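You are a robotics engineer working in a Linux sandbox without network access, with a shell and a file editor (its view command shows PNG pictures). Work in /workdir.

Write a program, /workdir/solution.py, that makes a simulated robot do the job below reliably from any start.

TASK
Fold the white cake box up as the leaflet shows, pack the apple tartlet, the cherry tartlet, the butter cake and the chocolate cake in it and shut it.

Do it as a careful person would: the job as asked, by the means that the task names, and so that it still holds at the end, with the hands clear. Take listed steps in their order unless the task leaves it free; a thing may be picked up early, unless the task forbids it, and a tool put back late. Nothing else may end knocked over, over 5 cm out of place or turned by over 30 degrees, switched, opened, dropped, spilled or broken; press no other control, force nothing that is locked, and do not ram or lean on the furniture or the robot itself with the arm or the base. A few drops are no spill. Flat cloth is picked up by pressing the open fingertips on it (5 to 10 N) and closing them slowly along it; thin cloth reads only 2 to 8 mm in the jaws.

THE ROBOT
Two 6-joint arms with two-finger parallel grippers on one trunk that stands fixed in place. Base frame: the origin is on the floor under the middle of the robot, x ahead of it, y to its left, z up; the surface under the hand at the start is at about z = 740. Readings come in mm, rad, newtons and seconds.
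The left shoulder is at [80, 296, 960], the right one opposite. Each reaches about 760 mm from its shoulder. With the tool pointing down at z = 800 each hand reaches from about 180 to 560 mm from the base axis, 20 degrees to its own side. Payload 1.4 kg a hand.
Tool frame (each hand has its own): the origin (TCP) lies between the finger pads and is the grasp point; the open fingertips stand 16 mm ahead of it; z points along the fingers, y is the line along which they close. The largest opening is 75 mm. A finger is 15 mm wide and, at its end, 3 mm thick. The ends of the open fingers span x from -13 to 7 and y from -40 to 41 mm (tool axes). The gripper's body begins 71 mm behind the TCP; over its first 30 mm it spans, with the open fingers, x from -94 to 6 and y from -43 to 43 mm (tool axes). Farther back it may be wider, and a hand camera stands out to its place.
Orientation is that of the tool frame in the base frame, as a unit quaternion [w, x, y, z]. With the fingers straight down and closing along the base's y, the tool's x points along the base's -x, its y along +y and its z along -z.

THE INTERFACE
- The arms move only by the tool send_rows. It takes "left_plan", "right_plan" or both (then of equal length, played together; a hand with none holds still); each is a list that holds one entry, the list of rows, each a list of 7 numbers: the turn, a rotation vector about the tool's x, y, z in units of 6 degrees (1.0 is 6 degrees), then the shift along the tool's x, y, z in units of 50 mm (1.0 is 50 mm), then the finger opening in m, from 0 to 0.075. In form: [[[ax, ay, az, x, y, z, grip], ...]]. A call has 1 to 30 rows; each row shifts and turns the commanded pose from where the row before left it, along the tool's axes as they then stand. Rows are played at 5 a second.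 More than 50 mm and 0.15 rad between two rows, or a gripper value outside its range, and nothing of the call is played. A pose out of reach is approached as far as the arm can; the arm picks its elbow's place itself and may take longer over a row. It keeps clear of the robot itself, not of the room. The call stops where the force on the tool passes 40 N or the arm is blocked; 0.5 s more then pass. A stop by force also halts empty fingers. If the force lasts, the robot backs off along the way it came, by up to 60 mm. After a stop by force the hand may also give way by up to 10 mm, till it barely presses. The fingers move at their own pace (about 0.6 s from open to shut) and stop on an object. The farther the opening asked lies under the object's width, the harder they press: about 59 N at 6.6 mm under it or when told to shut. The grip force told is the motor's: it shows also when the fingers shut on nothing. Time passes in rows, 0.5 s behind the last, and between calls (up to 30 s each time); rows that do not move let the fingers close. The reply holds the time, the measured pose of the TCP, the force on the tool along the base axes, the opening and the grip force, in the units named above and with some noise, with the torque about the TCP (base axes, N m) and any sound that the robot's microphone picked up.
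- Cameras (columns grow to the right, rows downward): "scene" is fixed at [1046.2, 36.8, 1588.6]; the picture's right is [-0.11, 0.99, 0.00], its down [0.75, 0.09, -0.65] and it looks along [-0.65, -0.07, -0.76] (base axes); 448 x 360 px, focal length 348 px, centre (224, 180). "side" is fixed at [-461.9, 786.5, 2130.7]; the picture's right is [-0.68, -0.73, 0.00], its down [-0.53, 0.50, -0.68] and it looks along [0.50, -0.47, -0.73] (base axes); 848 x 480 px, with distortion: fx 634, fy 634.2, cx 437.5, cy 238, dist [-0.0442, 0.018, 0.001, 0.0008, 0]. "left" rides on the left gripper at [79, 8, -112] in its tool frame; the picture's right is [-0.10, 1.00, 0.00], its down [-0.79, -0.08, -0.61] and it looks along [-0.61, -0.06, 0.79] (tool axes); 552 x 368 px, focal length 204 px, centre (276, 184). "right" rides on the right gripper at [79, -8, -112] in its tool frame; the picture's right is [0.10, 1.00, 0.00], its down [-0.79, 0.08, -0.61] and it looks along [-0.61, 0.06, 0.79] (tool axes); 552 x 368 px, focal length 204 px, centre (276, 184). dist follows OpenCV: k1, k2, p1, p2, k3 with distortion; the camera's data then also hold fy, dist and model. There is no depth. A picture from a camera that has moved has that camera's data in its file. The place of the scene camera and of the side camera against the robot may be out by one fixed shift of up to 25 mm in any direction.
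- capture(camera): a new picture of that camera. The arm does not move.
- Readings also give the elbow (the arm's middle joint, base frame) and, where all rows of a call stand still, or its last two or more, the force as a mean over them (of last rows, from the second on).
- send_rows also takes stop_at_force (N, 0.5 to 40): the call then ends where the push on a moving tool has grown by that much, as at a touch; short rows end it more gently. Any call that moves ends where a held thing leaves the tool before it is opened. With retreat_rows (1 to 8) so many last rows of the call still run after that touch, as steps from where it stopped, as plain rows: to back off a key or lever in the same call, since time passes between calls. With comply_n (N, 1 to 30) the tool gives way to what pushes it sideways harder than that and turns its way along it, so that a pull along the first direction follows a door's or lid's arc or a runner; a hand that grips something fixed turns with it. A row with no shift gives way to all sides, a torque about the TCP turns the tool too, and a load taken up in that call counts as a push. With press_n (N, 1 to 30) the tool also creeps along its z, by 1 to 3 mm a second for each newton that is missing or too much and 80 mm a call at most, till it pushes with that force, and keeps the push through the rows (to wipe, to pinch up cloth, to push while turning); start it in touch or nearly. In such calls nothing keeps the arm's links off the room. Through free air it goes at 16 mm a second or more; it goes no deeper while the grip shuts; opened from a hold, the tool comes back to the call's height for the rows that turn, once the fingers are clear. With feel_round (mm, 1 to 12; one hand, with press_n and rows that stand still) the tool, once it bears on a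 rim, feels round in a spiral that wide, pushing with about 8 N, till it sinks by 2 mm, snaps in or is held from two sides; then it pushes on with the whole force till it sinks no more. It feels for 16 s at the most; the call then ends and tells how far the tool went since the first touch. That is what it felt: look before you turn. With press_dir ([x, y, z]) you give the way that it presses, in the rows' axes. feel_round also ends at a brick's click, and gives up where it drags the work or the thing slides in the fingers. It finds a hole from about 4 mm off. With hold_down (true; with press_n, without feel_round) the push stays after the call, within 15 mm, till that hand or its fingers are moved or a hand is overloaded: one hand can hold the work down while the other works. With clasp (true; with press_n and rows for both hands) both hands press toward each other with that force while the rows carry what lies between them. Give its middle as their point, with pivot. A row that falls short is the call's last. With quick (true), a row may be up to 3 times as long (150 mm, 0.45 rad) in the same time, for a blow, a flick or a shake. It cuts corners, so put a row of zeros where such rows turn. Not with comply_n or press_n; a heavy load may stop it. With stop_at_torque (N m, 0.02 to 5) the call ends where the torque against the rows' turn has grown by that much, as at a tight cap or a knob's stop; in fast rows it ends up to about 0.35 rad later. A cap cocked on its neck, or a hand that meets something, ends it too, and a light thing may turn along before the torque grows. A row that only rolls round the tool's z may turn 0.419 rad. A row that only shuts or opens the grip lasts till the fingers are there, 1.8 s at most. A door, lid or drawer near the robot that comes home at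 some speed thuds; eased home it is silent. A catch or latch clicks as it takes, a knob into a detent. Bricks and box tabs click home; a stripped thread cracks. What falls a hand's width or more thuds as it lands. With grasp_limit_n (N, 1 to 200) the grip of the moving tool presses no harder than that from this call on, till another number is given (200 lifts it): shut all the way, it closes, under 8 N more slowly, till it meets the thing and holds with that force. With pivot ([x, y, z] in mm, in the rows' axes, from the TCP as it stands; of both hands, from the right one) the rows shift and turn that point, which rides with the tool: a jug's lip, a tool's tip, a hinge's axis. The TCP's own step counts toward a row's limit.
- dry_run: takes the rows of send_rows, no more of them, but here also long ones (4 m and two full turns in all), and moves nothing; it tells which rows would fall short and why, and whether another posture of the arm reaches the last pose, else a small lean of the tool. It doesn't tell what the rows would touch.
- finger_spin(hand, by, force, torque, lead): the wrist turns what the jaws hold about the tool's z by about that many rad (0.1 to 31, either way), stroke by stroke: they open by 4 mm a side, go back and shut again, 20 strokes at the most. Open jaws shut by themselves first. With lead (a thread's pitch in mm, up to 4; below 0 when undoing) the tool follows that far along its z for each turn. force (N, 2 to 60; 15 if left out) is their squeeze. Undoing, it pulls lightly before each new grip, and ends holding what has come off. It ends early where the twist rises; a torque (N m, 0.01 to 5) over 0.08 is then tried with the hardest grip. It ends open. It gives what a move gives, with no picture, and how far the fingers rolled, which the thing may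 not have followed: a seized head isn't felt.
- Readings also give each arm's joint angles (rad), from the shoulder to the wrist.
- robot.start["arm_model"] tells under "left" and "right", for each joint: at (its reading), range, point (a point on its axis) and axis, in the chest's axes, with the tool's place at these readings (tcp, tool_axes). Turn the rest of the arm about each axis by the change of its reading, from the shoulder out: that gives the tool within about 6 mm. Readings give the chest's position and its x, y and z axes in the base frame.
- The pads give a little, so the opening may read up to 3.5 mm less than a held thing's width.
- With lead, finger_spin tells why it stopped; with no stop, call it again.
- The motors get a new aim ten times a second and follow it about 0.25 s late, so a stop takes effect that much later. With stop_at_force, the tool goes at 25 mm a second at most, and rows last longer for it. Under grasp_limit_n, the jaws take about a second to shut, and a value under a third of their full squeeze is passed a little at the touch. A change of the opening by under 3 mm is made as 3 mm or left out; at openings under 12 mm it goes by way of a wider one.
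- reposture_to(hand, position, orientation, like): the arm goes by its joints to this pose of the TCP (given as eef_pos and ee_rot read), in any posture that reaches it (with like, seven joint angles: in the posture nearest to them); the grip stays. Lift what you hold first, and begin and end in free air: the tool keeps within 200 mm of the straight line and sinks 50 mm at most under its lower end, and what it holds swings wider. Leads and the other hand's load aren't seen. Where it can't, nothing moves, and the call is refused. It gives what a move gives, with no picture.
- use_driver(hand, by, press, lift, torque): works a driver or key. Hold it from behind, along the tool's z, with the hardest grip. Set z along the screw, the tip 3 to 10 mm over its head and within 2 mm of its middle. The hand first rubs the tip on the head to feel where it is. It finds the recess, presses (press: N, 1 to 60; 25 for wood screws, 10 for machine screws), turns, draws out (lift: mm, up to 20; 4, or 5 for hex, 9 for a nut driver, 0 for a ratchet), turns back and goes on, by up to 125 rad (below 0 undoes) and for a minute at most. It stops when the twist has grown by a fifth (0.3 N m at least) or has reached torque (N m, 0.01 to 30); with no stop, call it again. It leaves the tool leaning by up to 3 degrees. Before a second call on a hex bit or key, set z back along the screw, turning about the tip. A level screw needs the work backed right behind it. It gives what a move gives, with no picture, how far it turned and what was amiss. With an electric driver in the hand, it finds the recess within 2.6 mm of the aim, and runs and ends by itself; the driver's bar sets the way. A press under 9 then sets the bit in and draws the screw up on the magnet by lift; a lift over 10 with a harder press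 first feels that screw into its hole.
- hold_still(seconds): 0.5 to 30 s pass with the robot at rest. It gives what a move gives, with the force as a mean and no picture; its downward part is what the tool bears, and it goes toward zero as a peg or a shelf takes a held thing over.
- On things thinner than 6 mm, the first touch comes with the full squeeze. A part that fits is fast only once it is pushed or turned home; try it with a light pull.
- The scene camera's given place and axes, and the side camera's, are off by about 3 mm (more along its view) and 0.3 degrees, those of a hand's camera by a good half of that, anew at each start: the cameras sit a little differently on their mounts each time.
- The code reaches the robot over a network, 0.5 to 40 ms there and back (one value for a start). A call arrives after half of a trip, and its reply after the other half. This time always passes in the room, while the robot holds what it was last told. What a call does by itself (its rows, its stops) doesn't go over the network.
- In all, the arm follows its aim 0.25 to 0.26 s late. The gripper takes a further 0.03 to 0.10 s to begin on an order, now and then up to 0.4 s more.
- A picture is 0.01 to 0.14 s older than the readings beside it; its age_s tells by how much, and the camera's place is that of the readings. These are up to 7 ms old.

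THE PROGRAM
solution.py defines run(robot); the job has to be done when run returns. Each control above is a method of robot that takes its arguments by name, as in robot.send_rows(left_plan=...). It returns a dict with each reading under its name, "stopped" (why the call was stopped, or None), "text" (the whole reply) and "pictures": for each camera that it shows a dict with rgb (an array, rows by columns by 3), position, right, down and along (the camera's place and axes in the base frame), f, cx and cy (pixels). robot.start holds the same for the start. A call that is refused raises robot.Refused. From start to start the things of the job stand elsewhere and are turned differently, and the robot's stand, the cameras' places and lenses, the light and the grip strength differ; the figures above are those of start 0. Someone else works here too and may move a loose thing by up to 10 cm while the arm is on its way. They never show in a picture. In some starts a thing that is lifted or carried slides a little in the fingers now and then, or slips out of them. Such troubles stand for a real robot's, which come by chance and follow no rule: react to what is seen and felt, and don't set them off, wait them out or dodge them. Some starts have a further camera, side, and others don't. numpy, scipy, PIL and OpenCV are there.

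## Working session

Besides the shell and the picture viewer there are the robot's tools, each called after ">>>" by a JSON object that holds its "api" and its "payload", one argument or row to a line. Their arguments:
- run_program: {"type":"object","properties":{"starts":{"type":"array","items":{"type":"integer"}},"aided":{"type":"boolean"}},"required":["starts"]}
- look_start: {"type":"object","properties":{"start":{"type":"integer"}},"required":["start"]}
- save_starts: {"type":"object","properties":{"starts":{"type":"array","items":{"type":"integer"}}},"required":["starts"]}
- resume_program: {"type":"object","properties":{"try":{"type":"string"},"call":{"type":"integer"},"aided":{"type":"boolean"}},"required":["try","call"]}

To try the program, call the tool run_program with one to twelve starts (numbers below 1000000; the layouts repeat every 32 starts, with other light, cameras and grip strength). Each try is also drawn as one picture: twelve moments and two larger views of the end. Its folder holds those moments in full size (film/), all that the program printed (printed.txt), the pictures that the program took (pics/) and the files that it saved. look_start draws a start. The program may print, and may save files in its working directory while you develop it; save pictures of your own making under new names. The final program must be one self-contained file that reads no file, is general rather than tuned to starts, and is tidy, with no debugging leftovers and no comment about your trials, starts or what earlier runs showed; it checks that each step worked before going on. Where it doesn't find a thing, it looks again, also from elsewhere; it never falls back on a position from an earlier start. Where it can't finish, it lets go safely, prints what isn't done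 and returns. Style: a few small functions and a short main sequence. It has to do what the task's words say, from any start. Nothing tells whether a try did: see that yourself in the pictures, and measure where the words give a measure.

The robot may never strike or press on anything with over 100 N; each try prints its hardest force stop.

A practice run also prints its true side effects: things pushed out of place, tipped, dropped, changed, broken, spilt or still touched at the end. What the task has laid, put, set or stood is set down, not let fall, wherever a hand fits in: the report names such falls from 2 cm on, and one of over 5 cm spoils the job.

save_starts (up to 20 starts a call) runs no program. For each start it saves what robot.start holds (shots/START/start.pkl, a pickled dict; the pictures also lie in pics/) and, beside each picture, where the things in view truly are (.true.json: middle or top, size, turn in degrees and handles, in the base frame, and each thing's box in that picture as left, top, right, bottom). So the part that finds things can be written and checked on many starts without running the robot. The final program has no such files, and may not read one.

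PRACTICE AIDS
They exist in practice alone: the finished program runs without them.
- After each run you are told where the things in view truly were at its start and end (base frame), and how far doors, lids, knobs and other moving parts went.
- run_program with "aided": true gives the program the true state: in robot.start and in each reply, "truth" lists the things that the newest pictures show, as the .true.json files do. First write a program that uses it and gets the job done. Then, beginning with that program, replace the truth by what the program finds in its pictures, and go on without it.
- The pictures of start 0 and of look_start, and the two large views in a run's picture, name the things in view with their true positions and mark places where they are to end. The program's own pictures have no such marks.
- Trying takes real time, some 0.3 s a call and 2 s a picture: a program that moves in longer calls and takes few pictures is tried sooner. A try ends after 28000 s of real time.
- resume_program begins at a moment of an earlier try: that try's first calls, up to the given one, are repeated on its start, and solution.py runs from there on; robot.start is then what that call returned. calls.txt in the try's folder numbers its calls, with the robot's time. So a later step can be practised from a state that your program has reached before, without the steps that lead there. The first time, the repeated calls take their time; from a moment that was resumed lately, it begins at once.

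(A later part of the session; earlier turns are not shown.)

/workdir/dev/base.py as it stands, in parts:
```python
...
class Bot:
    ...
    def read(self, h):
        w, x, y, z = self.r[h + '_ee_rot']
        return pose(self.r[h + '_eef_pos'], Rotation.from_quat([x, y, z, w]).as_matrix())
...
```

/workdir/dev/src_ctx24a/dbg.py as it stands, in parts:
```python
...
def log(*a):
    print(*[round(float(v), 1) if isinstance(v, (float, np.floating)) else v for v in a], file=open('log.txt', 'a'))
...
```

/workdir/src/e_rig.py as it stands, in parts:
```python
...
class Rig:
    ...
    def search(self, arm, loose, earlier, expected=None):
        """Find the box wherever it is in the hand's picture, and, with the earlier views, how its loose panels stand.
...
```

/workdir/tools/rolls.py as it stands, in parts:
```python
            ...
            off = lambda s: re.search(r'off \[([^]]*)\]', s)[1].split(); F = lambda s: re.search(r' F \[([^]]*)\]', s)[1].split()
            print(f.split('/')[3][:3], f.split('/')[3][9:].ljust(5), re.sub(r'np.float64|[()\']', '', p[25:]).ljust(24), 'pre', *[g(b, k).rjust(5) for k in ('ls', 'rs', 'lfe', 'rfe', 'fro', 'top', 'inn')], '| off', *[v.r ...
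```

```bash
cd /workdir; for d in $(ls -d runs/* | tail -3); do echo $d; grep -a "RESUMED\|STEP\|plan\|edge off\|top off\|TROUBLE\| set off" $d/log.txt | sed 's/oF.*|/|/; s/np.float64//; s/[lr][bf]e=[^ ]* *//g' | cut -c1-180; done
```

```text
runs/100_start5146
RESUMED 097_start5146/289 0.6
STEP pry right wing 561.4
plan move [389.  36. 210.] [340.   0. -90.]
plan pry up the right wing ('left', 7.5) ('right', (4.8))
 308 edge off [ 5.1 -7.2  1.5] [-0.6 -0.5 -0.8] F [-9.  -2.8  5.2] w 46.1 4.2 | [337.   5. 742. -89.   0.] inn=90.3 ls=89.2 rs=89.9
 310 top off [ 20.6 -12.5  -9.3] [-1.6 -3.  -2. ] F [-4.2 -1.3  1.7] w 45.6 1.7 | [336. -25. 804. -88.  47.] inn=90.3 ls=89.2 lw=3.7 rs=89.9 rw=43.2
STEP pry left wing 627.1
plan pry up the left wing ('right', 4.8) ('left', (3.4))
 330 edge off [-3.8 -2.8  1.3] [-0.3  0.1  0.5] F [ 7.6 -1.9  5.8] w 46.1 3.3 | [334.   6. 742. -90.   0.] inn=90.3 ls=89.2 rs=89.9 rw=10.5
 332 top off [ -3.   -4.4 -12.2] [-1.4  0.3  0.4] F [ 4.5 -3.5  1.9] w 45.8 2.0 | [333.  23. 789. -91.  34.] inn=90.3 ls=89.2 lw=30.7 rs=89.9 rw=43.6 top=88.8
STEP bend right wing 671.1
plan bend the right wing ('right', 7.5) ('left', (3.6))
 350 edge off [-3.1 -1.1  3.9] [-0.4  0.6  0.2] F [ 3.5 -1.8  1.6] w 45.6 1.2 | [334.   6. 742. -90.   0.] inn=90.4 ls=89.2 lw=7.7 rs=89.8 rw=22.4 top=88.8
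 362 set off [ 0.7 -2.1 -2.4] [-0.4 -0.3  0.1] F [ 0.1  0.3 -1. ] w 45.6 0.1 | [334.   6. 742. -90.   0.] inn=90.4 ls=89.1 lw=7.7 rs=89.8 rw=101.0 top=88.8
STEP bend left wing 722.7
plan move [337.   2. 270.] [340.   0. -80.]
plan bend the left wing ('left', 2.0) ('right', (4.3))
 385 edge off [1.4 1.7 2. ] [-0.  -0.2  0.3] F [-6.1 -5.3  2.7] w 45.8 1.9 | [335.   3. 742. -79.   0.] inn=90.4 ls=89.1 lw=8.3 rs=89.9 rw=100.9
 396 set off [-0.6 -1.  -7.3] [-0.8  0.3 -0. ] F [ 0.2 -0.4 -1.9] w 45.6 0.0 | [337.   6. 742. -81.   0.] inn=90.4 ls=89.1 lw=92.7 rs=89.9 rw=100.9
runs/101_start5155
RESUMED 097_start5155/023 0.2
STEP pry right side 57.2
plan pry up the right side ('left', 0.0) ('right', (1.0))
 33 edge off [ 3.4 -2.2  2.2] [-0.4 -1.1 -0.1] F [-7.5 -0.6  3.6] w 45.8 3.0 | [408. -87. 742. -67.   0.] 
 35 top off [-2.9 -2.8 -7.9] [-1.   0.3  0.2] F [-8.1 -1.1  3.1] w 45.6 3.4 | [ 415. -105.  795.  -67.   38.] bac=11.4 fro=3.7 ls=7.1 rs=37.7
STEP pry left side 100.6
plan pry up the left side ('right', 0.0) ('left', (4.6))
 51 edge off [-2.6 -2.5  1.3] [-0.3  0.7 -0.7] F [ 7.  -1.   4.4] w 46.0 3.1 | [408. -87. 741. -67.   0.] rs=8.8
 53 top off [-2.4 -2.8 -8. ] [-0.9  0.7 -0. ] F [ 4.4 -1.1  0.4] w 45.8 1.9 | [401. -73. 791. -68.  35.] bac=10.1 fro=2.7 ls=34.2 rs=38.1
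runs/102_start5200
RESUMED 097_start5200/024 0.4
STEP pry right side 57.3
plan pry up the right side ('left', 0.0) ('right', (1.0))
 34 edge off [ 4.8 -0.6  4.8] [-0.4 -1.2 -0.1] F [-9.8  0.3  5.2] w 45.4 3.9 | [411. -59. 742. -57.   0.] 
 36 top off [43.9 -3.9  3.1] [-0.7 -8.9 -2.7] F [-1.4 -0.2 -1.4] w 45.1 0.1 | [411. -59. 742. -57.   0.] 
TROUBLE only -0.2
STEP pry right side 102.5
plan pry up the right side ('left', 0.0) ('right', (1.0))
 55 edge off [ 5.1 -1.3  5. ] [-0.6 -1.3 -0.1] F [-10.5  -0.1   4.7] w 45.4 4.8 | [411. -59. 742. -57.   0.] 
 57 top off [44.  -4.9  3.2] [-0.8 -8.9 -2.9] F [-2.4  0.6 -0.9] w 45.1 0.0 | [411. -59. 742. -57.   0.] 
TROUBLE only 0.0
STEP pry right side 158.7
plan pry up the right side ('left', 1.0) ('right', (0.0))
 77 edge off [2.5 2.  1.9] [ 0.5 -0.4 -0. ] F [-7.2 -0.7  2.8] w 45.4 2.0 | [411. -59. 742. -57.   0.] 
 79 top off [31.4  8.6 -0.1] [ 1.9 -6.8  0.5] F [-2.2 -0.8 -0.5] w 45.1 0.0 | [411. -59. 744. -57.   2.] rs=1.8
TROUBLE only 4.3
STEP pry right side 217.6
plan pry up the right side ('left', 0.0) ('right', (0.0))
 99 edge off [2.4 2.5 2.6] [ 0.2 -0.7  0.5] F [-8.2  0.6  1.3] w 45.4 3.5 | [409. -60. 742. -57.   0.] 
 101 top off [15.2  5.9 -5.7] [ 1.1 -3.2  0.6] F [-6.  -1.5  0.1] w 45.4 2.1 | [423. -81. 802. -57.  44.] bac=14.1 fro=3.4 ls=6.9 rs=43.9
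STEP pry left side 274.6
plan pry up the left side ('right', 0.0) ('left', (4.5))
 119 edge off [-5.7 -1.7  1.2] [-0.4  1.1 -0.4] F [ 5.5 -1.1  2.5] w 45.8 2.5 | [407. -60. 741. -58.   0.] rs=14.7
 121 top off [ -6.8  -2.4 -12.4] [-1.5  1.6 -0.3] F [ 3.9  0.6 -0.3] w 45.8 1.6 | [399. -48. 790. -58.  34.] bac=10.1 fro=2.6 ls=33.6 lw=3.4 rs=45.8
```

```bash
cd /workdir; awk '/STEP pry left side/{exit} 1' runs/102_start5200/log.txt | grep -av "SAVED\|inspect" | sed 's/oF.*|/|/; s/np.float64//' | cut -c1-170; python3 - <<'E'
import glob, re, collections
import numpy as np
rows=[]
for f in sorted(glob.glob('/workdir/runs/*/log.txt')):
    if int(f.split('/')[3][:3])<66: continue
    for s in open(f,errors='ignore').read().split('STEP ')[1:]:
        if s.startswith('pry right') and 'top off' in s and 'edge off' in s:
            e=re.search(r'edge off \[(.*?)\] \[(.*?)\] F \[(.*?)\]',s); felt=float(re.search(r'felt (\S+)',s)[1])
            off=np.array(e[1].split(),float); F=np.array(e[3].split(),float)
            rows.append((s.split()[2], felt, *off, *F, 'TROUBLE' not in s))
for kind in ('side','wing'):
    R=np.array([r[1:] for r in rows if r[0]==kind],float); R=R[R[:,1]<12]
    print(kind,len(R))
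    for name,col,bins in (('felt',0,(-9,-3,-2,-1,0,1,9)),('off x',1,(-9,2,3,4,5,12)),('off y',2,(-12,-6,-4,-2,0,2,12)),('off z',3,(-9,1,1.5,2,2.5,3,4,12)),('F x',4,(-20,-9,-7.5,-6.5,-5.5,0)),('F z',6,(-9,2,3,4,5,20))):
        print('  ',name,*[f'[{a},{b}) {int(R[m,-1].sum())}/{m.sum()}' for a,b in zip(bins,bins[1:]) for m in [(R[:,col]>=a)&(R[:,col]<b)]],sep='  ')
E
```

```text
RESUMED 097_start5200/024 0.4
STEP pry right side 57.3
plan pry up the right side ('left', 0.0) ('right', (1.0))
  look27 232 234 302 [-7.5  3.9  4.7 -0.3 -0.2  0.4]  
  look31 124 124 163 [ 0.6  0.1 -1.1  0.2  0.2 -0.3]  
   felt -2.4
 34 edge off [ 4.8 -0.6  4.8] [-0.4 -1.2 -0.1] F [-9.8  0.3  5.2] w 45.4 3.9 | [411. -59. 742. -57.   0.] 
 36 top off [43.9 -3.9  3.1] [-0.7 -8.9 -2.7] F [-1.4 -0.2 -1.4] w 45.1 0.1 | [411. -59. 742. -57.   0.] 
 40 pried off [-1.2 -1.3 -0.5] [-0.7  0.1 -0.4] F [ 0.8 -0.8 -1. ] w 45.1 0.1 | [411. -59. 742. -57.   0.] 
  look43 131 133 140 [-4.   1.   4.2 -0.1 -0.3  0.1] rs:-0~1/0 
TROUBLE only -0.2
STEP pry right side 102.5
plan pry up the right side ('left', 0.0) ('right', (1.0))
  look48 250 252 322 [ 0.6  1.9  5.7 -0.1  0.2 -0.1]  
  look52 121 122 160 [-2.  -0.4 -1.1  0.1  0.2 -0.3]  
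   felt -1.1
 55 edge off [ 5.1 -1.3  5. ] [-0.6 -1.3 -0.1] F [-10.5  -0.1   4.7] w 45.4 4.8 | [411. -59. 742. -57.   0.] 
 57 top off [44.  -4.9  3.2] [-0.8 -8.9 -2.9] F [-2.4  0.6 -0.9] w 45.1 0.0 | [411. -59. 742. -57.   0.] 
 61 pried off [-1.  -0.8  0.7] [-0.6 -0.  -0.5] F [-0.  -0.6 -0.4] w 45.1 0.0 | [411. -59. 742. -57.   0.] 
  look65 133 134 142 [-1.6  0.3  1.7 -0.  -0.1  0.1] rs:0~1/0 
TROUBLE only 0.0
STEP pry right side 158.7
plan pry up the right side ('left', 1.0) ('right', (0.0))
  look70 144 144 150 [-0.4  1.  -0.3 -0.1  0.4 -0.2]  
  look74 140 143 236 [4.  2.8 1.6 0.  0.2 0.1]  
   felt -1.6
 77 edge off [2.5 2.  1.9] [ 0.5 -0.4 -0. ] F [-7.2 -0.7  2.8] w 45.4 2.0 | [411. -59. 742. -57.   0.] 
 79 top off [31.4  8.6 -0.1] [ 1.9 -6.8  0.5] F [-2.2 -0.8 -0.5] w 45.1 0.0 | [411. -59. 744. -57.   2.] rs=1.8
 83 pried off [-1.2 -0.3  0.9] [-0.5  0.1 -0.1] F [ 1.  -0.3 -0.2] w 45.1 0.2 | [410. -59. 742. -57.   0.] rs=4.6
  look87 134 136 136 [ 0.2  0.2  1.7 -0.1  0.9 -0. ] rs:4~1/5 
TROUBLE only 4.3
STEP pry right side 217.6
plan pry up the right side ('left', 0.0) ('right', (0.0))
  look92 157 157 166 [-2.3  1.   1.   0.1 -0.3  0.5]  
  look96 127 137 269 [ 4.3  0.7 -1.   0.2 -0.1 -0.3]  
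   felt -1.1
 99 edge off [2.4 2.5 2.6] [ 0.2 -0.7  0.5] F [-8.2  0.6  1.3] w 45.4 3.5 | [409. -60. 742. -57.   0.] 
 101 top off [15.2  5.9 -5.7] [ 1.1 -3.2  0.6] F [-6.  -1.5  0.1] w 45.4 2.1 | [423. -81. 802. -57.  44.] bac=14.1 fro=3.4 ls=6.9 rs=43.9
 105 pried off [-2.3 -0.2  0.1] [-0.3  0.3  0.1] F [ 0.9 -1.  -0.7] w 45.1 0.0 | [407. -60. 742. -58.   0.] rs=14.7
  look109 136 136 138 [ 2.3 -0.5  2.4  0.1  0.4 -0.4] rs:13~1/15 
side 88
    felt  [-9,-3) 15/15  [-3,-2) 10/15  [-2,-1) 18/24  [-1,0) 19/22  [0,1) 7/7  [1,9) 5/5
    off x  [-9,2) 0/0  [2,3) 14/19  [3,4) 31/34  [4,5) 19/22  [5,12) 10/13
    off y  [-12,-6) 1/1  [-6,-4) 5/6  [-4,-2) 28/32  [-2,0) 22/28  [0,2) 4/4  [2,12) 14/17
    off z  [-9,1) 16/16  [1,1.5) 30/30  [1.5,2) 11/16  [2,2.5) 11/15  [2.5,3) 6/7  [3,4) 0/1  [4,12) 0/3
    F x  [-20,-9) 9/11  [-9,-7.5) 13/15  [-7.5,-6.5) 27/34  [-6.5,-5.5) 19/21  [-5.5,0) 6/7
    F z  [-9,2) 7/9  [2,3) 10/15  [3,4) 27/30  [4,5) 17/18  [5,20) 13/16
wing 96
    felt  [-9,-3) 3/6  [-3,-2) 11/18  [-2,-1) 19/26  [-1,0) 28/35  [0,1) 7/9  [1,9) 2/2
    off x  [-9,2) 0/0  [2,3) 11/14  [3,4) 26/30  [4,5) 21/31  [5,12) 12/21
    off y  [-12,-6) 5/19  [-6,-4) 26/36  [-4,-2) 32/34  [-2,0) 7/7  [0,2) 0/0  [2,12) 0/0
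    off z  [-9,1) 14/19  [1,1.5) 37/45  [1.5,2) 17/29  [2,2.5) 2/3  [2.5,3) 0/0  [3,4) 0/0  [4,12) 0/0
    F x  [-20,-9) 5/8  [-9,-7.5) 19/28  [-7.5,-6.5) 33/42  [-6.5,-5.5) 13/16  [-5.5,0) 0/2
    F z  [-9,2) 0/1  [2,3) 9/13  [3,4) 27/43  [4,5) 23/27  [5,20) 11/12
```

```bash
cd /workdir && ls && ls tools dev && wc -l src/*.py && cat src/h_fold.py
```

```text
dev
pics
runs
shots
solution.py
src
start0
tools
view
dev:
base.py
core.py
dbg.py
e1.py
e2.py
e3.py
e4.py
e5.py
e6.py
e7.py
e8.py
e80.py
e81.py
f1.py
f2.py
f3.py
f4.py
f5.py
f6.py
f_ops_old1.py
f_ops_old2.py
f_ops_old3.py
final_v1.py
g1.py
g10.py
g11.py
g2.py
g3.py
g4.py
g5.py
g6.py
g7.py
g8.py
g9.py
grip.py
h1.py
h2.py
kin.py
main.py
none.py
p1.py
probe_in.pkl
pry_probe.py
pry_test.py
r.py
rig.py
src_ctx10a
src_ctx11a
src_ctx12a
src_ctx13a
src_ctx14a
src_ctx15a
src_ctx16a
src_ctx17a
src_ctx18a
src_ctx19a
src_ctx19a_keep
src_ctx20a
src_ctx21a
src_ctx21b
src_ctx22a
src_ctx23a
src_ctx24a
src_ctx6
src_ctx7
src_ctx8
src_ctx9a
vis.py
vis2.py
x.py

tools:
F
L
R
S
V
X
an1.py
an2.py
an3.py
an4.py
an5.py
an6.py
b.sh
b2.sh
beam.py
bel.py
beleval.py
bends.py
cakes.py
cakeviews.py
chart2.py
chartall.py
chartv.py
ck.py
ckeval.py
col.py
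colstats.py
dry.py
ed.py
edges.py
evid.py
feed.py
fitcol.py
fitcol2.py
fitcol3.py
fitcol4.py
fitcol5.py
fitcol6.py
geom.py
gr2.py
gr3.py
grips.py
hull.py
labels.py
lever.py
likeval.py
lk.py
lows.py
m.py
map1.py
map2.py
map3.py
maps.py
mapx.py
ortho.py
pair.py
pix.py
plan1.py
prys.py
r.sh
reach.py
refit.py
regr.py
regr2.py
rolls.py
sides.py
strip.py
summ.py
t1.py
t2.py
t3.py
t4.py
t5.py
top.py
util.py
white.py
why.py
x.sh
   139 src/a_geo.py
    77 src/b_box.py
   169 src/c_arm.py
   198 src/d_vis.py
   121 src/dbg.py
   259 src/e_rig.py
   128 src/f_find.py
   262 src/g_plan.py
   338 src/h_fold.py
   104 src/i_pack.py
   143 src/j_shut.py
    64 src/k_main.py
  2002 total


# For sides and wings: the points of the edge to take, where to hold for prying and for bending, and places that suit.
FLAPS = {'side': ([(134, y) for y in (0, 30, -30, 55, -55)], [(103, y) for y in (0, -35, 35)],
                  list(itertools.product((-15, -40), (0, -45, 45))), [(400, 0, -90)]),
         'wing': ([(121.5, y) for y in (194, 185, 210)], [(99, 190), (99, 165)],
                  list(itertools.product((-15, -45), (135, 170, 205))), [(345, 0, -90)])}


CHILDREN = {side: [name for name in PANELS if PANELS[name][0] == side] for side in SIDES}


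def rubbing(rig, panel, states, roll):
    """Ways for the inner face of one finger to take a point of a panel's edge along through the states."""
    hand, kind = panel.split()
    width, out = 45, np.cross(Z, PANELS[panel][2])
    frames = [panel_poses(np.eye(4), {**rig.angles, **angles})[panel] for angles in states]
    picks = np.unique(np.linspace(0, len(states) - 1, 2 + len(states) // 15).astype(int))
    scenes = {k: rig.scene([panel] if roll > 10 else PANELS, **states[k]) for k in picks}
    finger = unit(Z + np.tan(np.radians(roll)) * out)
    along = np.array([F[:3, :3] @ out for F in frames])
    past = np.cross(finger, along) @ PANELS[panel][2]
    inward, pushes = -np.where(past[:, None] > 0, along, finger), 5 * np.cross(PANELS[panel][2], along) if roll > 10 else -7 * along
    for (cost, (x, y)), lean, flip in itertools.product(enumerate(FLAPS[kind][0]), (0, -15, 15, -30, 30, -42, 42), (1, -1)):
        R = facing(np.tan(np.radians(roll)) * Z - out, -Z, lean, flip)
        arc = np.array([apply(F, [SIGN[hand] * x, y, -SKIN]) for F in frames])
        first = min((arc[0, 2] - 5 * abs(R[2, 0])) / finger[2], 12)
        overlap = np.interp(np.maximum.accumulate(past), (0, 0.4), (first, 12 - 5 * abs(R[2, 0])))
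        tips = arc + overlap[:, None] * inward
        foot, *path = (tool_at(tip, R, TIP - flip * width / 2 * Y) for tip in [[*(tips[0] + 13 * out)[:2], 5 * abs(R[2, 0])], *tips])
        stations = [(pose(14 * out + 30 * Z) @ path[0], 0, NO_PUSH), (foot, 0, -5 * Z)] + [(path[k], k, pushes[k]) for k in scenes]
        for arm in rig.arms * (rig.inland(apply(rig.box, tips[0] + 13 * out)) > 0):
            placed = [(rig.box @ T, width, scenes[k], rig.box[:3, :3] @ push) for T, k, push in stations]
            yield arm, abs(lean) / 4 + cost, placed, foot, path, out, along


def engage(rig, option, force, down):
    """Feel for the table beside the panel's edge, and bring the fingertip against the edge.
    Returns its path, set to the table's height as felt."""
    arm, _, stations, foot, path, out, _ = option
    rig.travel(arm, *stations[0][:2])
    rig.look(arm)
    steer(rig, arm, [(pose(up * Z) @ foot, -press * Z) for up, press in ((18, 0), (9, 0), (4, 0), (1, 1), (0, 3), (0, 5), (0, 5))])
    felt = apply(arm.true(), TIP)[2] - apply(arm.true(arm.aim), TIP)[2]; log('   felt', felt)
    path = [pose(felt * Z) @ T for T in path]
    steer(rig, arm, [(pose(off * out) @ path[0], -inward * out - down * Z) for off, inward in (
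        (12, 0), (11, 0), (7, 1), (3, 1.5), *((0, inward) for inward in np.linspace(1.5, force, 4)))]); peek(rig, 'edge', arm)
    return path


def pry(rig, panel):
    """Hold a panel down and tip the rest of the blank up by the opposite edge, so that the panel stays a little raised."""
    hand, kind = panel.split()
    s, other, (edge, spots, _, wishes) = SIGN[hand], f'{OPPOSITE[hand]} {kind}', FLAPS[kind]
    spots, raised = [(s * x, y) for x, y in spots], rig.angles.get(other, 0)
    force = 7 if raised > 5 or rig.tries % 3 == 2 else 9
    if raised > 60:
        return tip_up(rig, panel, 'roll', -s, [other], [(x - 16, y) for x, y in edge], spots, wishes)
    states = [{'roll': -s * by, panel: by} for by in np.r_[0:6:0.75, 6:43:2]]
    option = held_down(rig, 'pry up the ' + panel, lambda: rubbing(rig, other, states, 8), spots, 26, wishes, states, Y)
    arm, *_, out, along = option
    path = engage(rig, option, force, 3)
    steer(rig, arm, list(zip(path, 1.2 * np.cross(PANELS[panel][2], -along) - force * along))); peek(rig, 'top', arm)
    down = path[:12:-1]
    steer(rig, arm, [(T, -press * out) for T, press in zip(down, np.linspace(force - 1, 2, len(down)))]
          + [(pose(off * out + up * Z) @ path[12], NO_PUSH) for off, up in ((0, -2), (4, -2), (10, -2), (20, -2), (20, 10))])
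    let_go(rig); peek(rig, 'pried', arm)
    rig.expect({panel: 5, other: raised} if raised else {panel: 5}, 5)
    inspect(rig, panel)


def bend(rig, panel):
    """Push a raised panel over with a fingertip, well past upright, and let its crease set there."""
    hand, kind = panel.split()
    (_, _, spots, wishes), now, top, force = FLAPS[kind], rig.angles[panel], 156, 4.3
    bends = np.r_[np.arange(now, 40, 2.5), np.arange(top, max(40, now), -4)[::-1]]
    ways = lambda: rubbing(rig, panel, [{panel: a} for a in bends], 25)
    option = held_down(rig, 'bend the ' + panel, ways, [(SIGN[hand] * x, y) for x, y in spots], 26, wishes, crease=Y)
    arm, *_, out, along = option
    normal = np.cross(PANELS[panel][2], along)
    pushes = normal * np.interp(bends, (65, 90), (1, 1.33))[:, None] - along * np.interp(bends, (9, 65), (1.5, 0))[:, None]
    taut = np.interp(bends, (now, 1 + abs(now) / KEEPS), (np.interp(now, (15, 40), (1, 0.2)), 1))
    path = engage(rig, option, np.interp(now, (10, 30, 50), (5.5, 2.5, 1)), np.interp(now, (8, 14), (2, 0)))
    cuts = np.unique(np.r_[0, np.searchsorted(bends, (60, 90, 115, 133)), len(bends)])
    pull = 0
    for start, end in zip(cuts, cuts[1:]):
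        # At the end a side's ears come up against the flat walls. That takes more force, but too much would bend them outward.
        jammed = kind == 'side' and end == len(bends)
        force = 6.4 if jammed else force
        for k in (start, end - 1, end - 1):
            steer(rig, arm, list(zip(path[k:end], (force * taut[:, None] * pushes + pull * along)[k:end])))
            lag, deep = (arm.lag(rig.box[:3, :3] @ way[end - 1]) for way in (normal, along)); log('   at', bends[end - 1], 'force', force, 'deep', deep, 'lag', lag)
            # A fingertip that has slid toward the crease has too little leverage, and is drawn back out.
            pull = np.clip(deep - 1.5, 0, 2.5) * (bends[end - 1] < 100)
            force = max(force + 0.6 * lag, 4.3 if bends[end - 1] < 110 else 3.8)
            if lag < 1.5 or jammed:
                break
    peek(rig, f'bent {force:.1f}', arm)
    rig.wait(6)
    rest = KEEPS * top
    back = np.flatnonzero(bends > rest - 8)[::-2]
    steer(rig, arm, [(path[k], force * pushes[k] * max(0, bends[k] - rest) / (top - rest)) for k in back]
          + [(pose(off * out + up * Z) @ path[back[-1]], NO_PUSH) for off, up in ((6, 4), (12, 15), (15, 30), (15, 45))])
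    let_go(rig); peek(rig, 'set', arm)
    rig.expect({panel: 85 if kind == 'side' else rest, **dict.fromkeys(CHILDREN.get(panel, ()), -6)}, 8)
    inspect(rig, panel, *CHILDREN.get(panel, ()))


def tuck(rig, ear):
    """Pinch an ear and twist it in, well past square, and let its crease set there."""
    side, s = PANELS[ear][0], SIGN[ear.split()[0]]
    upright = min(rig.angles[side], 90)
    spots = list(itertools.product((0, -60 * s), (-150, -100, -45, 0, 45, 100, 150, 200)))
    now, leans = {**rig.angles, side: min(rig.angles[side], 86)}, [a + b for a in (-90, 90) for b in (0, -10, 10, -20, 20, -30, 30)]

    def ways():
        for top, ahead in itertools.product((156, 151, 105)[:2 + (now[ear] < -5)], (10, 30, 50)):
            states = sweep({**now, ear: now[ear] + ahead}, {ear: top})
            for arm, cost, *rest in pinching(rig, ear, [(112, 102), (109, 115)], leans, states):
                yield arm, cost + (156 - top) / 2, *rest

    grasp = held_down(rig, 'fold the ' + ear, ways, spots, 14, [(390, 0, -105), (340, 0, -10)])
    arm, first, top = grasp[0], grasp[5][0][ear], grasp[5][-1][ear]
    pinch(rig, grasp)
    follow(rig, grasp, {ear: top}); peek(rig, 'bent', arm)
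    rig.wait(6)
    follow(rig, grasp, {ear: max(KEEPS * top, first)})
    release(rig, arm, STRADDLE + max(0, first - KEEPS * top))
    let_go(rig); peek(rig, 'folded', arm)
    rig.expect({ear: KEEPS * top, side: upright}, 2)
    rig.look(arm, (2, 1))


def tip_up(rig, panel, tilt, sense, handles, grips, spots, wishes):
    """Hold a panel down at one of the spots and tip the box up by one of the upright handles, so that the panel stays raised."""
    tipped = lambda by: {tilt: sense * by, panel: by}
    states = sweep({**rig.angles, panel: 0}, tipped(46))
    ways = lambda: (way for handle in handles for way in pinching(rig, handle, grips, range(-50, 51, 10), states, states[0]))
    grasp = held_down(rig, 'tip the box onto the ' + panel, ways, spots, 20, wishes, states)
    arm = grasp[0]
    rig.expect({panel: 0}, 2)
    pinch(rig, grasp)
    follow(rig, grasp, tipped(46), push=3 * Z); peek(rig, 'tipped', arm)
    rig.wait(4)
    follow(rig, grasp, tipped(27), push=Z)
    let_go(rig)
    follow(rig, grasp, {tilt: 0})
    release(rig, arm); peek(rig, 'down', arm)
    rig.expect({panel: 18}, 8)
    inspect(rig, panel)


def tip_forward(rig, front):
    grips, spots = [(110, y) for y in (20, 45, 58)], [(x, -108) for x in (0, -35, 35, -68, 68)]
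    tip_up(rig, front, 'pitch', 1, SIDES, grips, spots, [(480, 0, -70), (420, 0, -50), (400, 0, -25)])


CHAIN = 'front', 'top', 'inner'
TILT = 15  # With one fingertip on the inner wall, this brings the other well down the outside.


def rolling(state, x, R, flip):
    """The back of one finger behind the inner wall's edge, while the other opens to come down outside: pose, push, opening."""
    F, total = panel_poses(np.eye(4), state)['inner'], sum(state.values())
    roll = turn(X, np.interp(state['front'], (45, 90), (6, 0)) + np.interp(total, (160, 200), (0, TILT)))
    finger, width = roll @ unit([0, 0.21, 1]), np.interp(total, (110, 155), (12, 56))
    inward = F[:3, 1] if np.cross(finger, F[:3, 1])[0] > 0 else -finger
    edge = apply(F, [x, -174.5 if x else -171.5, -SKIN])
    tip = edge + (min(23 if x else 20, edge[2] - 6) - 5 * abs(R[2, 0])) * inward
    force = np.interp(total, (45, 103, 115, 190, 195), (2.6, 2.2, 4.8, 6.2, 8))
    push = force * (F[:3, 2] + np.interp(total, (55, 85), (1, 0)) * F[:3, 1])
    return tool_at(tip, roll @ R, TIP + flip * (width / 2 + 2) * Y), push, width


def straddling(state, x, R, flip):
    """For a wall that has been rolled over before, one finger behind it and the other tilted up
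    to come down on the inner wall: pose, push, opening."""
    tip, width, tilt = apply(panel_poses(np.eye(4), state)['front'], [x, -113, -SKIN]), state['width'], state['tilt']
    return tool_at(tip, turn(X, tilt) @ R, TIP - flip * width / 2 * Y), 4 * Y - np.interp(tilt, (TILT, 30), (7, 0)) * Z, width


def closing(rig):
    """Ways to take the front wall over the ears, and then to stand astride it on the floor."""
    now = {name: rig.angles.get(name, 0) for name in CHAIN}
    bent = lambda *least: {name: max(now[name], a) for name, a in zip(CHAIN, least)}
    if now['top'] + now['inner'] < 68:
        taut = 1.3 * now['top'] + 7, 1.3 * now['inner'] + 6
        hand, stops = rolling, (now, bent(min(now['front'] + 18, 90), *taut), bent(90, *taut),
                                bent(90, 90, taut[1] + 4), bent(90, 90, max(25, taut[1] + 4)))
    else:
        hand, stops = straddling, ({**now, 'tilt': 40, 'width': 75}, bent(90), {'width': 52}, {**bent(90, 90, 25), 'tilt': TILT, 'width': 40})
    states = sweep(*stops, step=3.5)
    scenes = {k: rig.scene(('floor', *CHAIN), **states[k]) for k in np.linspace(0, len(states) - 1, 7).astype(int)}
    for x, lean, flip in itertools.product((0, 45, -45), (0, -15, 15, -30, 30), (1, -1)):
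        R = facing(Y, -Z, lean, flip)
        rows = [(T, min(1, k / 5) * push, width) for k, state in enumerate(states) for T, push, width in [hand(state, x, R, flip)]]
        home = tool_at([x, -70.5, 3.5 + 5 * abs(R[2, 0])], R)
        stations = [(pose([0, -14, up]) @ rows[0][0], 0) for up in (42, 0)] + [(rows[k][0], k) for k in scenes] + [(home, len(rows) - 1)]
        for arm in rig.arms:
            yield arm, abs(lean) / 4, [(rig.box @ T, rows[k][2], scenes[k], rig.box[:3, :3] @ rows[k][1]) for T, k in stations], rows, home


def roll_over(rig):
    """Push the front wall up and the inner wall over the ears, learning the force that keeps the fingertip on its way.
    Returns the arm, and its pose for standing astride them."""
    spots, wishes = list(itertools.product((-40, -20, 0, 20, 40), (20, 42))), [(400, -30, -35), (400, 0, -25)]
    arm, _, stations, rows, home = held_down(rig, 'roll the front wall over', lambda: closing(rig), spots, 17, wishes, crease=X)
    rig.travel(arm, *stations[0][:2])
    rig.look(arm); peek(rig, 'behind', arm)
    steer(rig, arm, [(pose([0, y, z]) @ rows[0][0], *rows[0][1:]) for y, z in ((-14, 27), (-14, 12), (-14, 0), (-10, 0), (-5, 0))])
    more, cuts = np.zeros(3), [0, *range(len(rows) // 3, len(rows), 5), len(rows)]
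    for start, end in zip(cuts, cuts[1:]):
        steer(rig, arm, [(T, push + more, width) for T, push, width in rows[start:end]]); peek(rig, f'roll {more}', arm)
        more = np.clip(more + [0, *(0.5 * arm.lag(rig.box[:3, :3] @ way) for way in (Y, Z))], -4, (0, 1.5, 3))
    peek(rig, 'rolled', arm)
    rig.expect(dict(zip(CHAIN, (55, 50, 30))), 8)
    return arm, home


def squeeze(rig, arm, home):
    """Keep the front wall upright with one finger, slide the other down the inner wall to the floor, and shut both on the double wall.
    A wall that sticks on the ears would give way to a hard push with a snap, so then the fingers draw it on by shutting halfway."""
    def height(q):
        return max(apply(arm.true(q), TIP + np.outer((1, -1), arm.width / 2 * Y))[:, 2]) - apply(rig.box @ home, TIP)[2]

    def astride(up, push, width):
        high, inside = np.interp(max(up, height(arm.q) - 10), (12, 28), (0, 1)), min(width, 36) - 5
        tilted = pose(up * Z) @ swing([0, inside - 70.5, 3.5], X, high * TILT)
        return tilted @ pose(max(inside - width / 2, 0) * Y) @ home, [0, (2 + 3 * high) * (width <= 36), -push], width

    force = 9
    steer(rig, arm, [astride(height(arm.aim), 6, width) for width in (56, 49, 42, 37, 36, 36, 36)]); peek(rig, f'upright {height(arm.q):.1f}', arm)
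    while force < 16:
        top, low = height(arm.aim), max(min(height(arm.aim), height(arm.q)) - 12, 0)
        steer(rig, arm, [astride(up, force, 36) for up in (top, *np.linspace(top, low, 5))]); peek(rig, f'down {height(arm.q):.1f}', arm)
        if height(arm.q) < 8:
            steer(rig, arm, [astride(0, 3, 36)] + [astride(0, 1, width) for width in (32, 28, 24, 20, 16, 12, 8, 4, 0, 0, 0)]); peek(rig, 'squeezed', arm)
            if 5 < arm.width < 11:
                return rig.expect(dict.fromkeys(CHAIN, 90), 1)
            force += 3
        elif height(arm.q) > low + 6:
            steer(rig, arm, [astride(low, force, width) for width in (32, 30, 28, 26, 24, 22, 20, 18, 16)]); peek(rig, f'drawn {height(arm.q):.1f}', arm)
            steer(rig, arm, [astride(height(arm.q) + 3, push, width)
                             for push, width in ((6, 16), (3, 16), (2, 22), (2, 29), (2, 36), (4, 36), (6, 36))])
            force += 1.5
    raise Trouble('the inner wall does not go down')


def seat(rig, arm, home):
    """Grip the double wall lightly and push down, so that one finger drags the inner wall along, till both tabs have clicked."""
    pushes = min(24, arm.strength(arm.aim, -Z)) * np.outer(np.r_[np.zeros(6), 0.2, 0.4, 0.6, 0.8, 0.9, 1, 1, 1, 0.7, 0.4, 0.2, 0, 0], -Z)
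    for up in (8, 8, 12, 8, 12, 8):
        T = pose(up * Z) @ home
        if rig.clicks < 2:
            steer(rig, arm, [(T, NO_PUSH, 13)] * 3, grasp_limit_n=FULL)
            steer(rig, arm, [(T, push, 0) for push in pushes], grasp_limit_n=12); peek(rig, 'seated', arm)
    off = (8, 13), (8, 18), (10, 24), (25, 24), (40, 24), (55, 24), (68, 24)
    steer(rig, arm, [(pose(up * Z) @ home, NO_PUSH, width) for up, width in off], grasp_limit_n=FULL); peek(rig, f'standing {rig.clicks}', arm)


def topping(rig, y, force, parts):
    """Ways to set the shut fingertips crosswise on top of the box, at y in its frame."""
    scene = rig.scene(parts)
    for arm, x, lean, flip in itertools.product(rig.arms, (0, 35, -35), range(-30, 31, 10), (1, -1)):
        T = tool_at([x, y, 50], turn(Y, lean) @ facing(X, -Z, 0, flip))
        able = min(force, arm.strength(arm.joints(rig.box @ T), -Z))
        yield arm, abs(lean) / 3 + abs(x) / 10 + force - able, [(rig.box @ pose(up * Z) @ T, 0, scene) for up in (55, 0)], T, able


def press_home(rig, what, y, force, parts):
    plan = lambda least: first(rig.ranked(topping(rig, y, force, parts), least=least))
    arm, _, stations, T, able = arrange(rig, f'press the {what} home', plan, [(400, -30, -45)])
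    rig.make_room(rig.other(arm))
    rig.travel(arm, *stations[0][:2])
    rig.look(arm)
    steer(rig, arm, [(pose(up * Z) @ T, NO_PUSH) for up in (43, 31, 20, 12, 6, 2)]
          + [(T, -part * able * Z) for part in (0.1, 0.25, 0.45, 0.65, 0.85, 1)]); peek(rig, 'pressed', arm)
    rig.wait(6)
    steer(rig, arm, [(pose(up * Z) @ T, -part * able * Z) for up, part in ((0, 0.6), (0, 0.3), (0, 0), (15, 0), (35, 0), (55, 0))]); peek(rig, f'locked {rig.clicks}', arm)
    return arm


def close_front(rig, tabs):
    """Make the front wall double, with both its tabs clicked into their slots."""
    if rig.clicks < 2:
        arm, home = roll_over(rig)
        squeeze(rig, arm, home)
        let_go(rig)
        with contextlib.suppress(Trouble):
            rig.park(rig.other(arm))
        seat(rig, arm, home)
        if rig.clicks < 2:
            survey(rig, CHAIN)
            if sum(rig.angles[name] for name in CHAIN) < 245:
                raise Trouble('the front wall has sprung open')
        else:
            rig.look(arm, (4, 2))
    rig.expect(dict.fromkeys(CHAIN, 90), 1)
    rig.look(press_home(rig, tabs, -68, 30, DOUBLE), (2, 1))
    rig.angles[tabs] = rig.clicks
    if rig.clicks >= 2:
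        for name in (*DOUBLE, *SIDES):
            rig.angles[name] = 90
            rig.doubt.pop(name, None)


def tipping(rig, tipped):
    """Ways to tip the box by its front wall that leave room for the lid to be stood up."""
    holds = pinching(rig, 'front', [(x, 95, 3.5) for x in (0, 55, -55)], range(-45, 46, 15), sweep(rig.angles, tipped))
    scene = rig.scene(DOUBLE, back=90, lid=10)
    return [(arm, cost, stations + [(*stations[2][:2], scene)], *rest) for arm, cost, stations, *rest in holds]


def fold_flap(rig, flap):
    """One hand tips the box by its front wall so that the other can take the flap by one end, stand the lid up with it, and fold it.
    The wings give way to the fingers then."""
    tipped = {**rig.angles, 'pitch': 26}
    states = sweep(tipped, {'pitch': 0, 'back': 50}, {'back': 90}, {'back': 55}, {flap: 114, **dict.fromkeys(WINGS, 125)})
    ways = lambda: (way for s in (1, -1) for way in pinching(rig, flap, [(-s * 56, 285)], s * np.arange(40, 111, 10), states, tipped, 60))
    plan = lambda least: best_pair(rig, ways(), lambda _: tipping(rig, tipped), least)
    grasp, hold = arrange(rig, 'fold the flap', plan, [(390, 0, -75), (400, 0, -45), (400, 0, -15)], states)
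    arm = grasp[0]
    rig.make_room(arm)
    pinch(rig, hold)
    follow(rig, hold, {'pitch': 28}, push=-1.5 * Z); peek(rig, 'tipped', hold[0])
    carried(rig, hold); log('   carried', rig.place, rig.angles['pitch'])
    pinch(rig, grasp, look=False)
    follow(rig, grasp, {'pitch': 0, 'back': 50}, {'back': 92}, push=2, helper=hold); peek(rig, 'upright', arm)
    rig.wait(6)
    follow(rig, grasp, {'back': 55}, helper=hold)
    follow(rig, grasp, {flap: 114}, push=-1.2); peek(rig, 'bent', arm)
    rig.wait(4)
    follow(rig, grasp, {flap: 65})
    release(rig, arm); peek(rig, 'free', arm)
    carried(rig, hold)
    release(rig, hold[0])
    rig.expect({'back': 40}, 8)
    survey(rig, ['back', flap])
```

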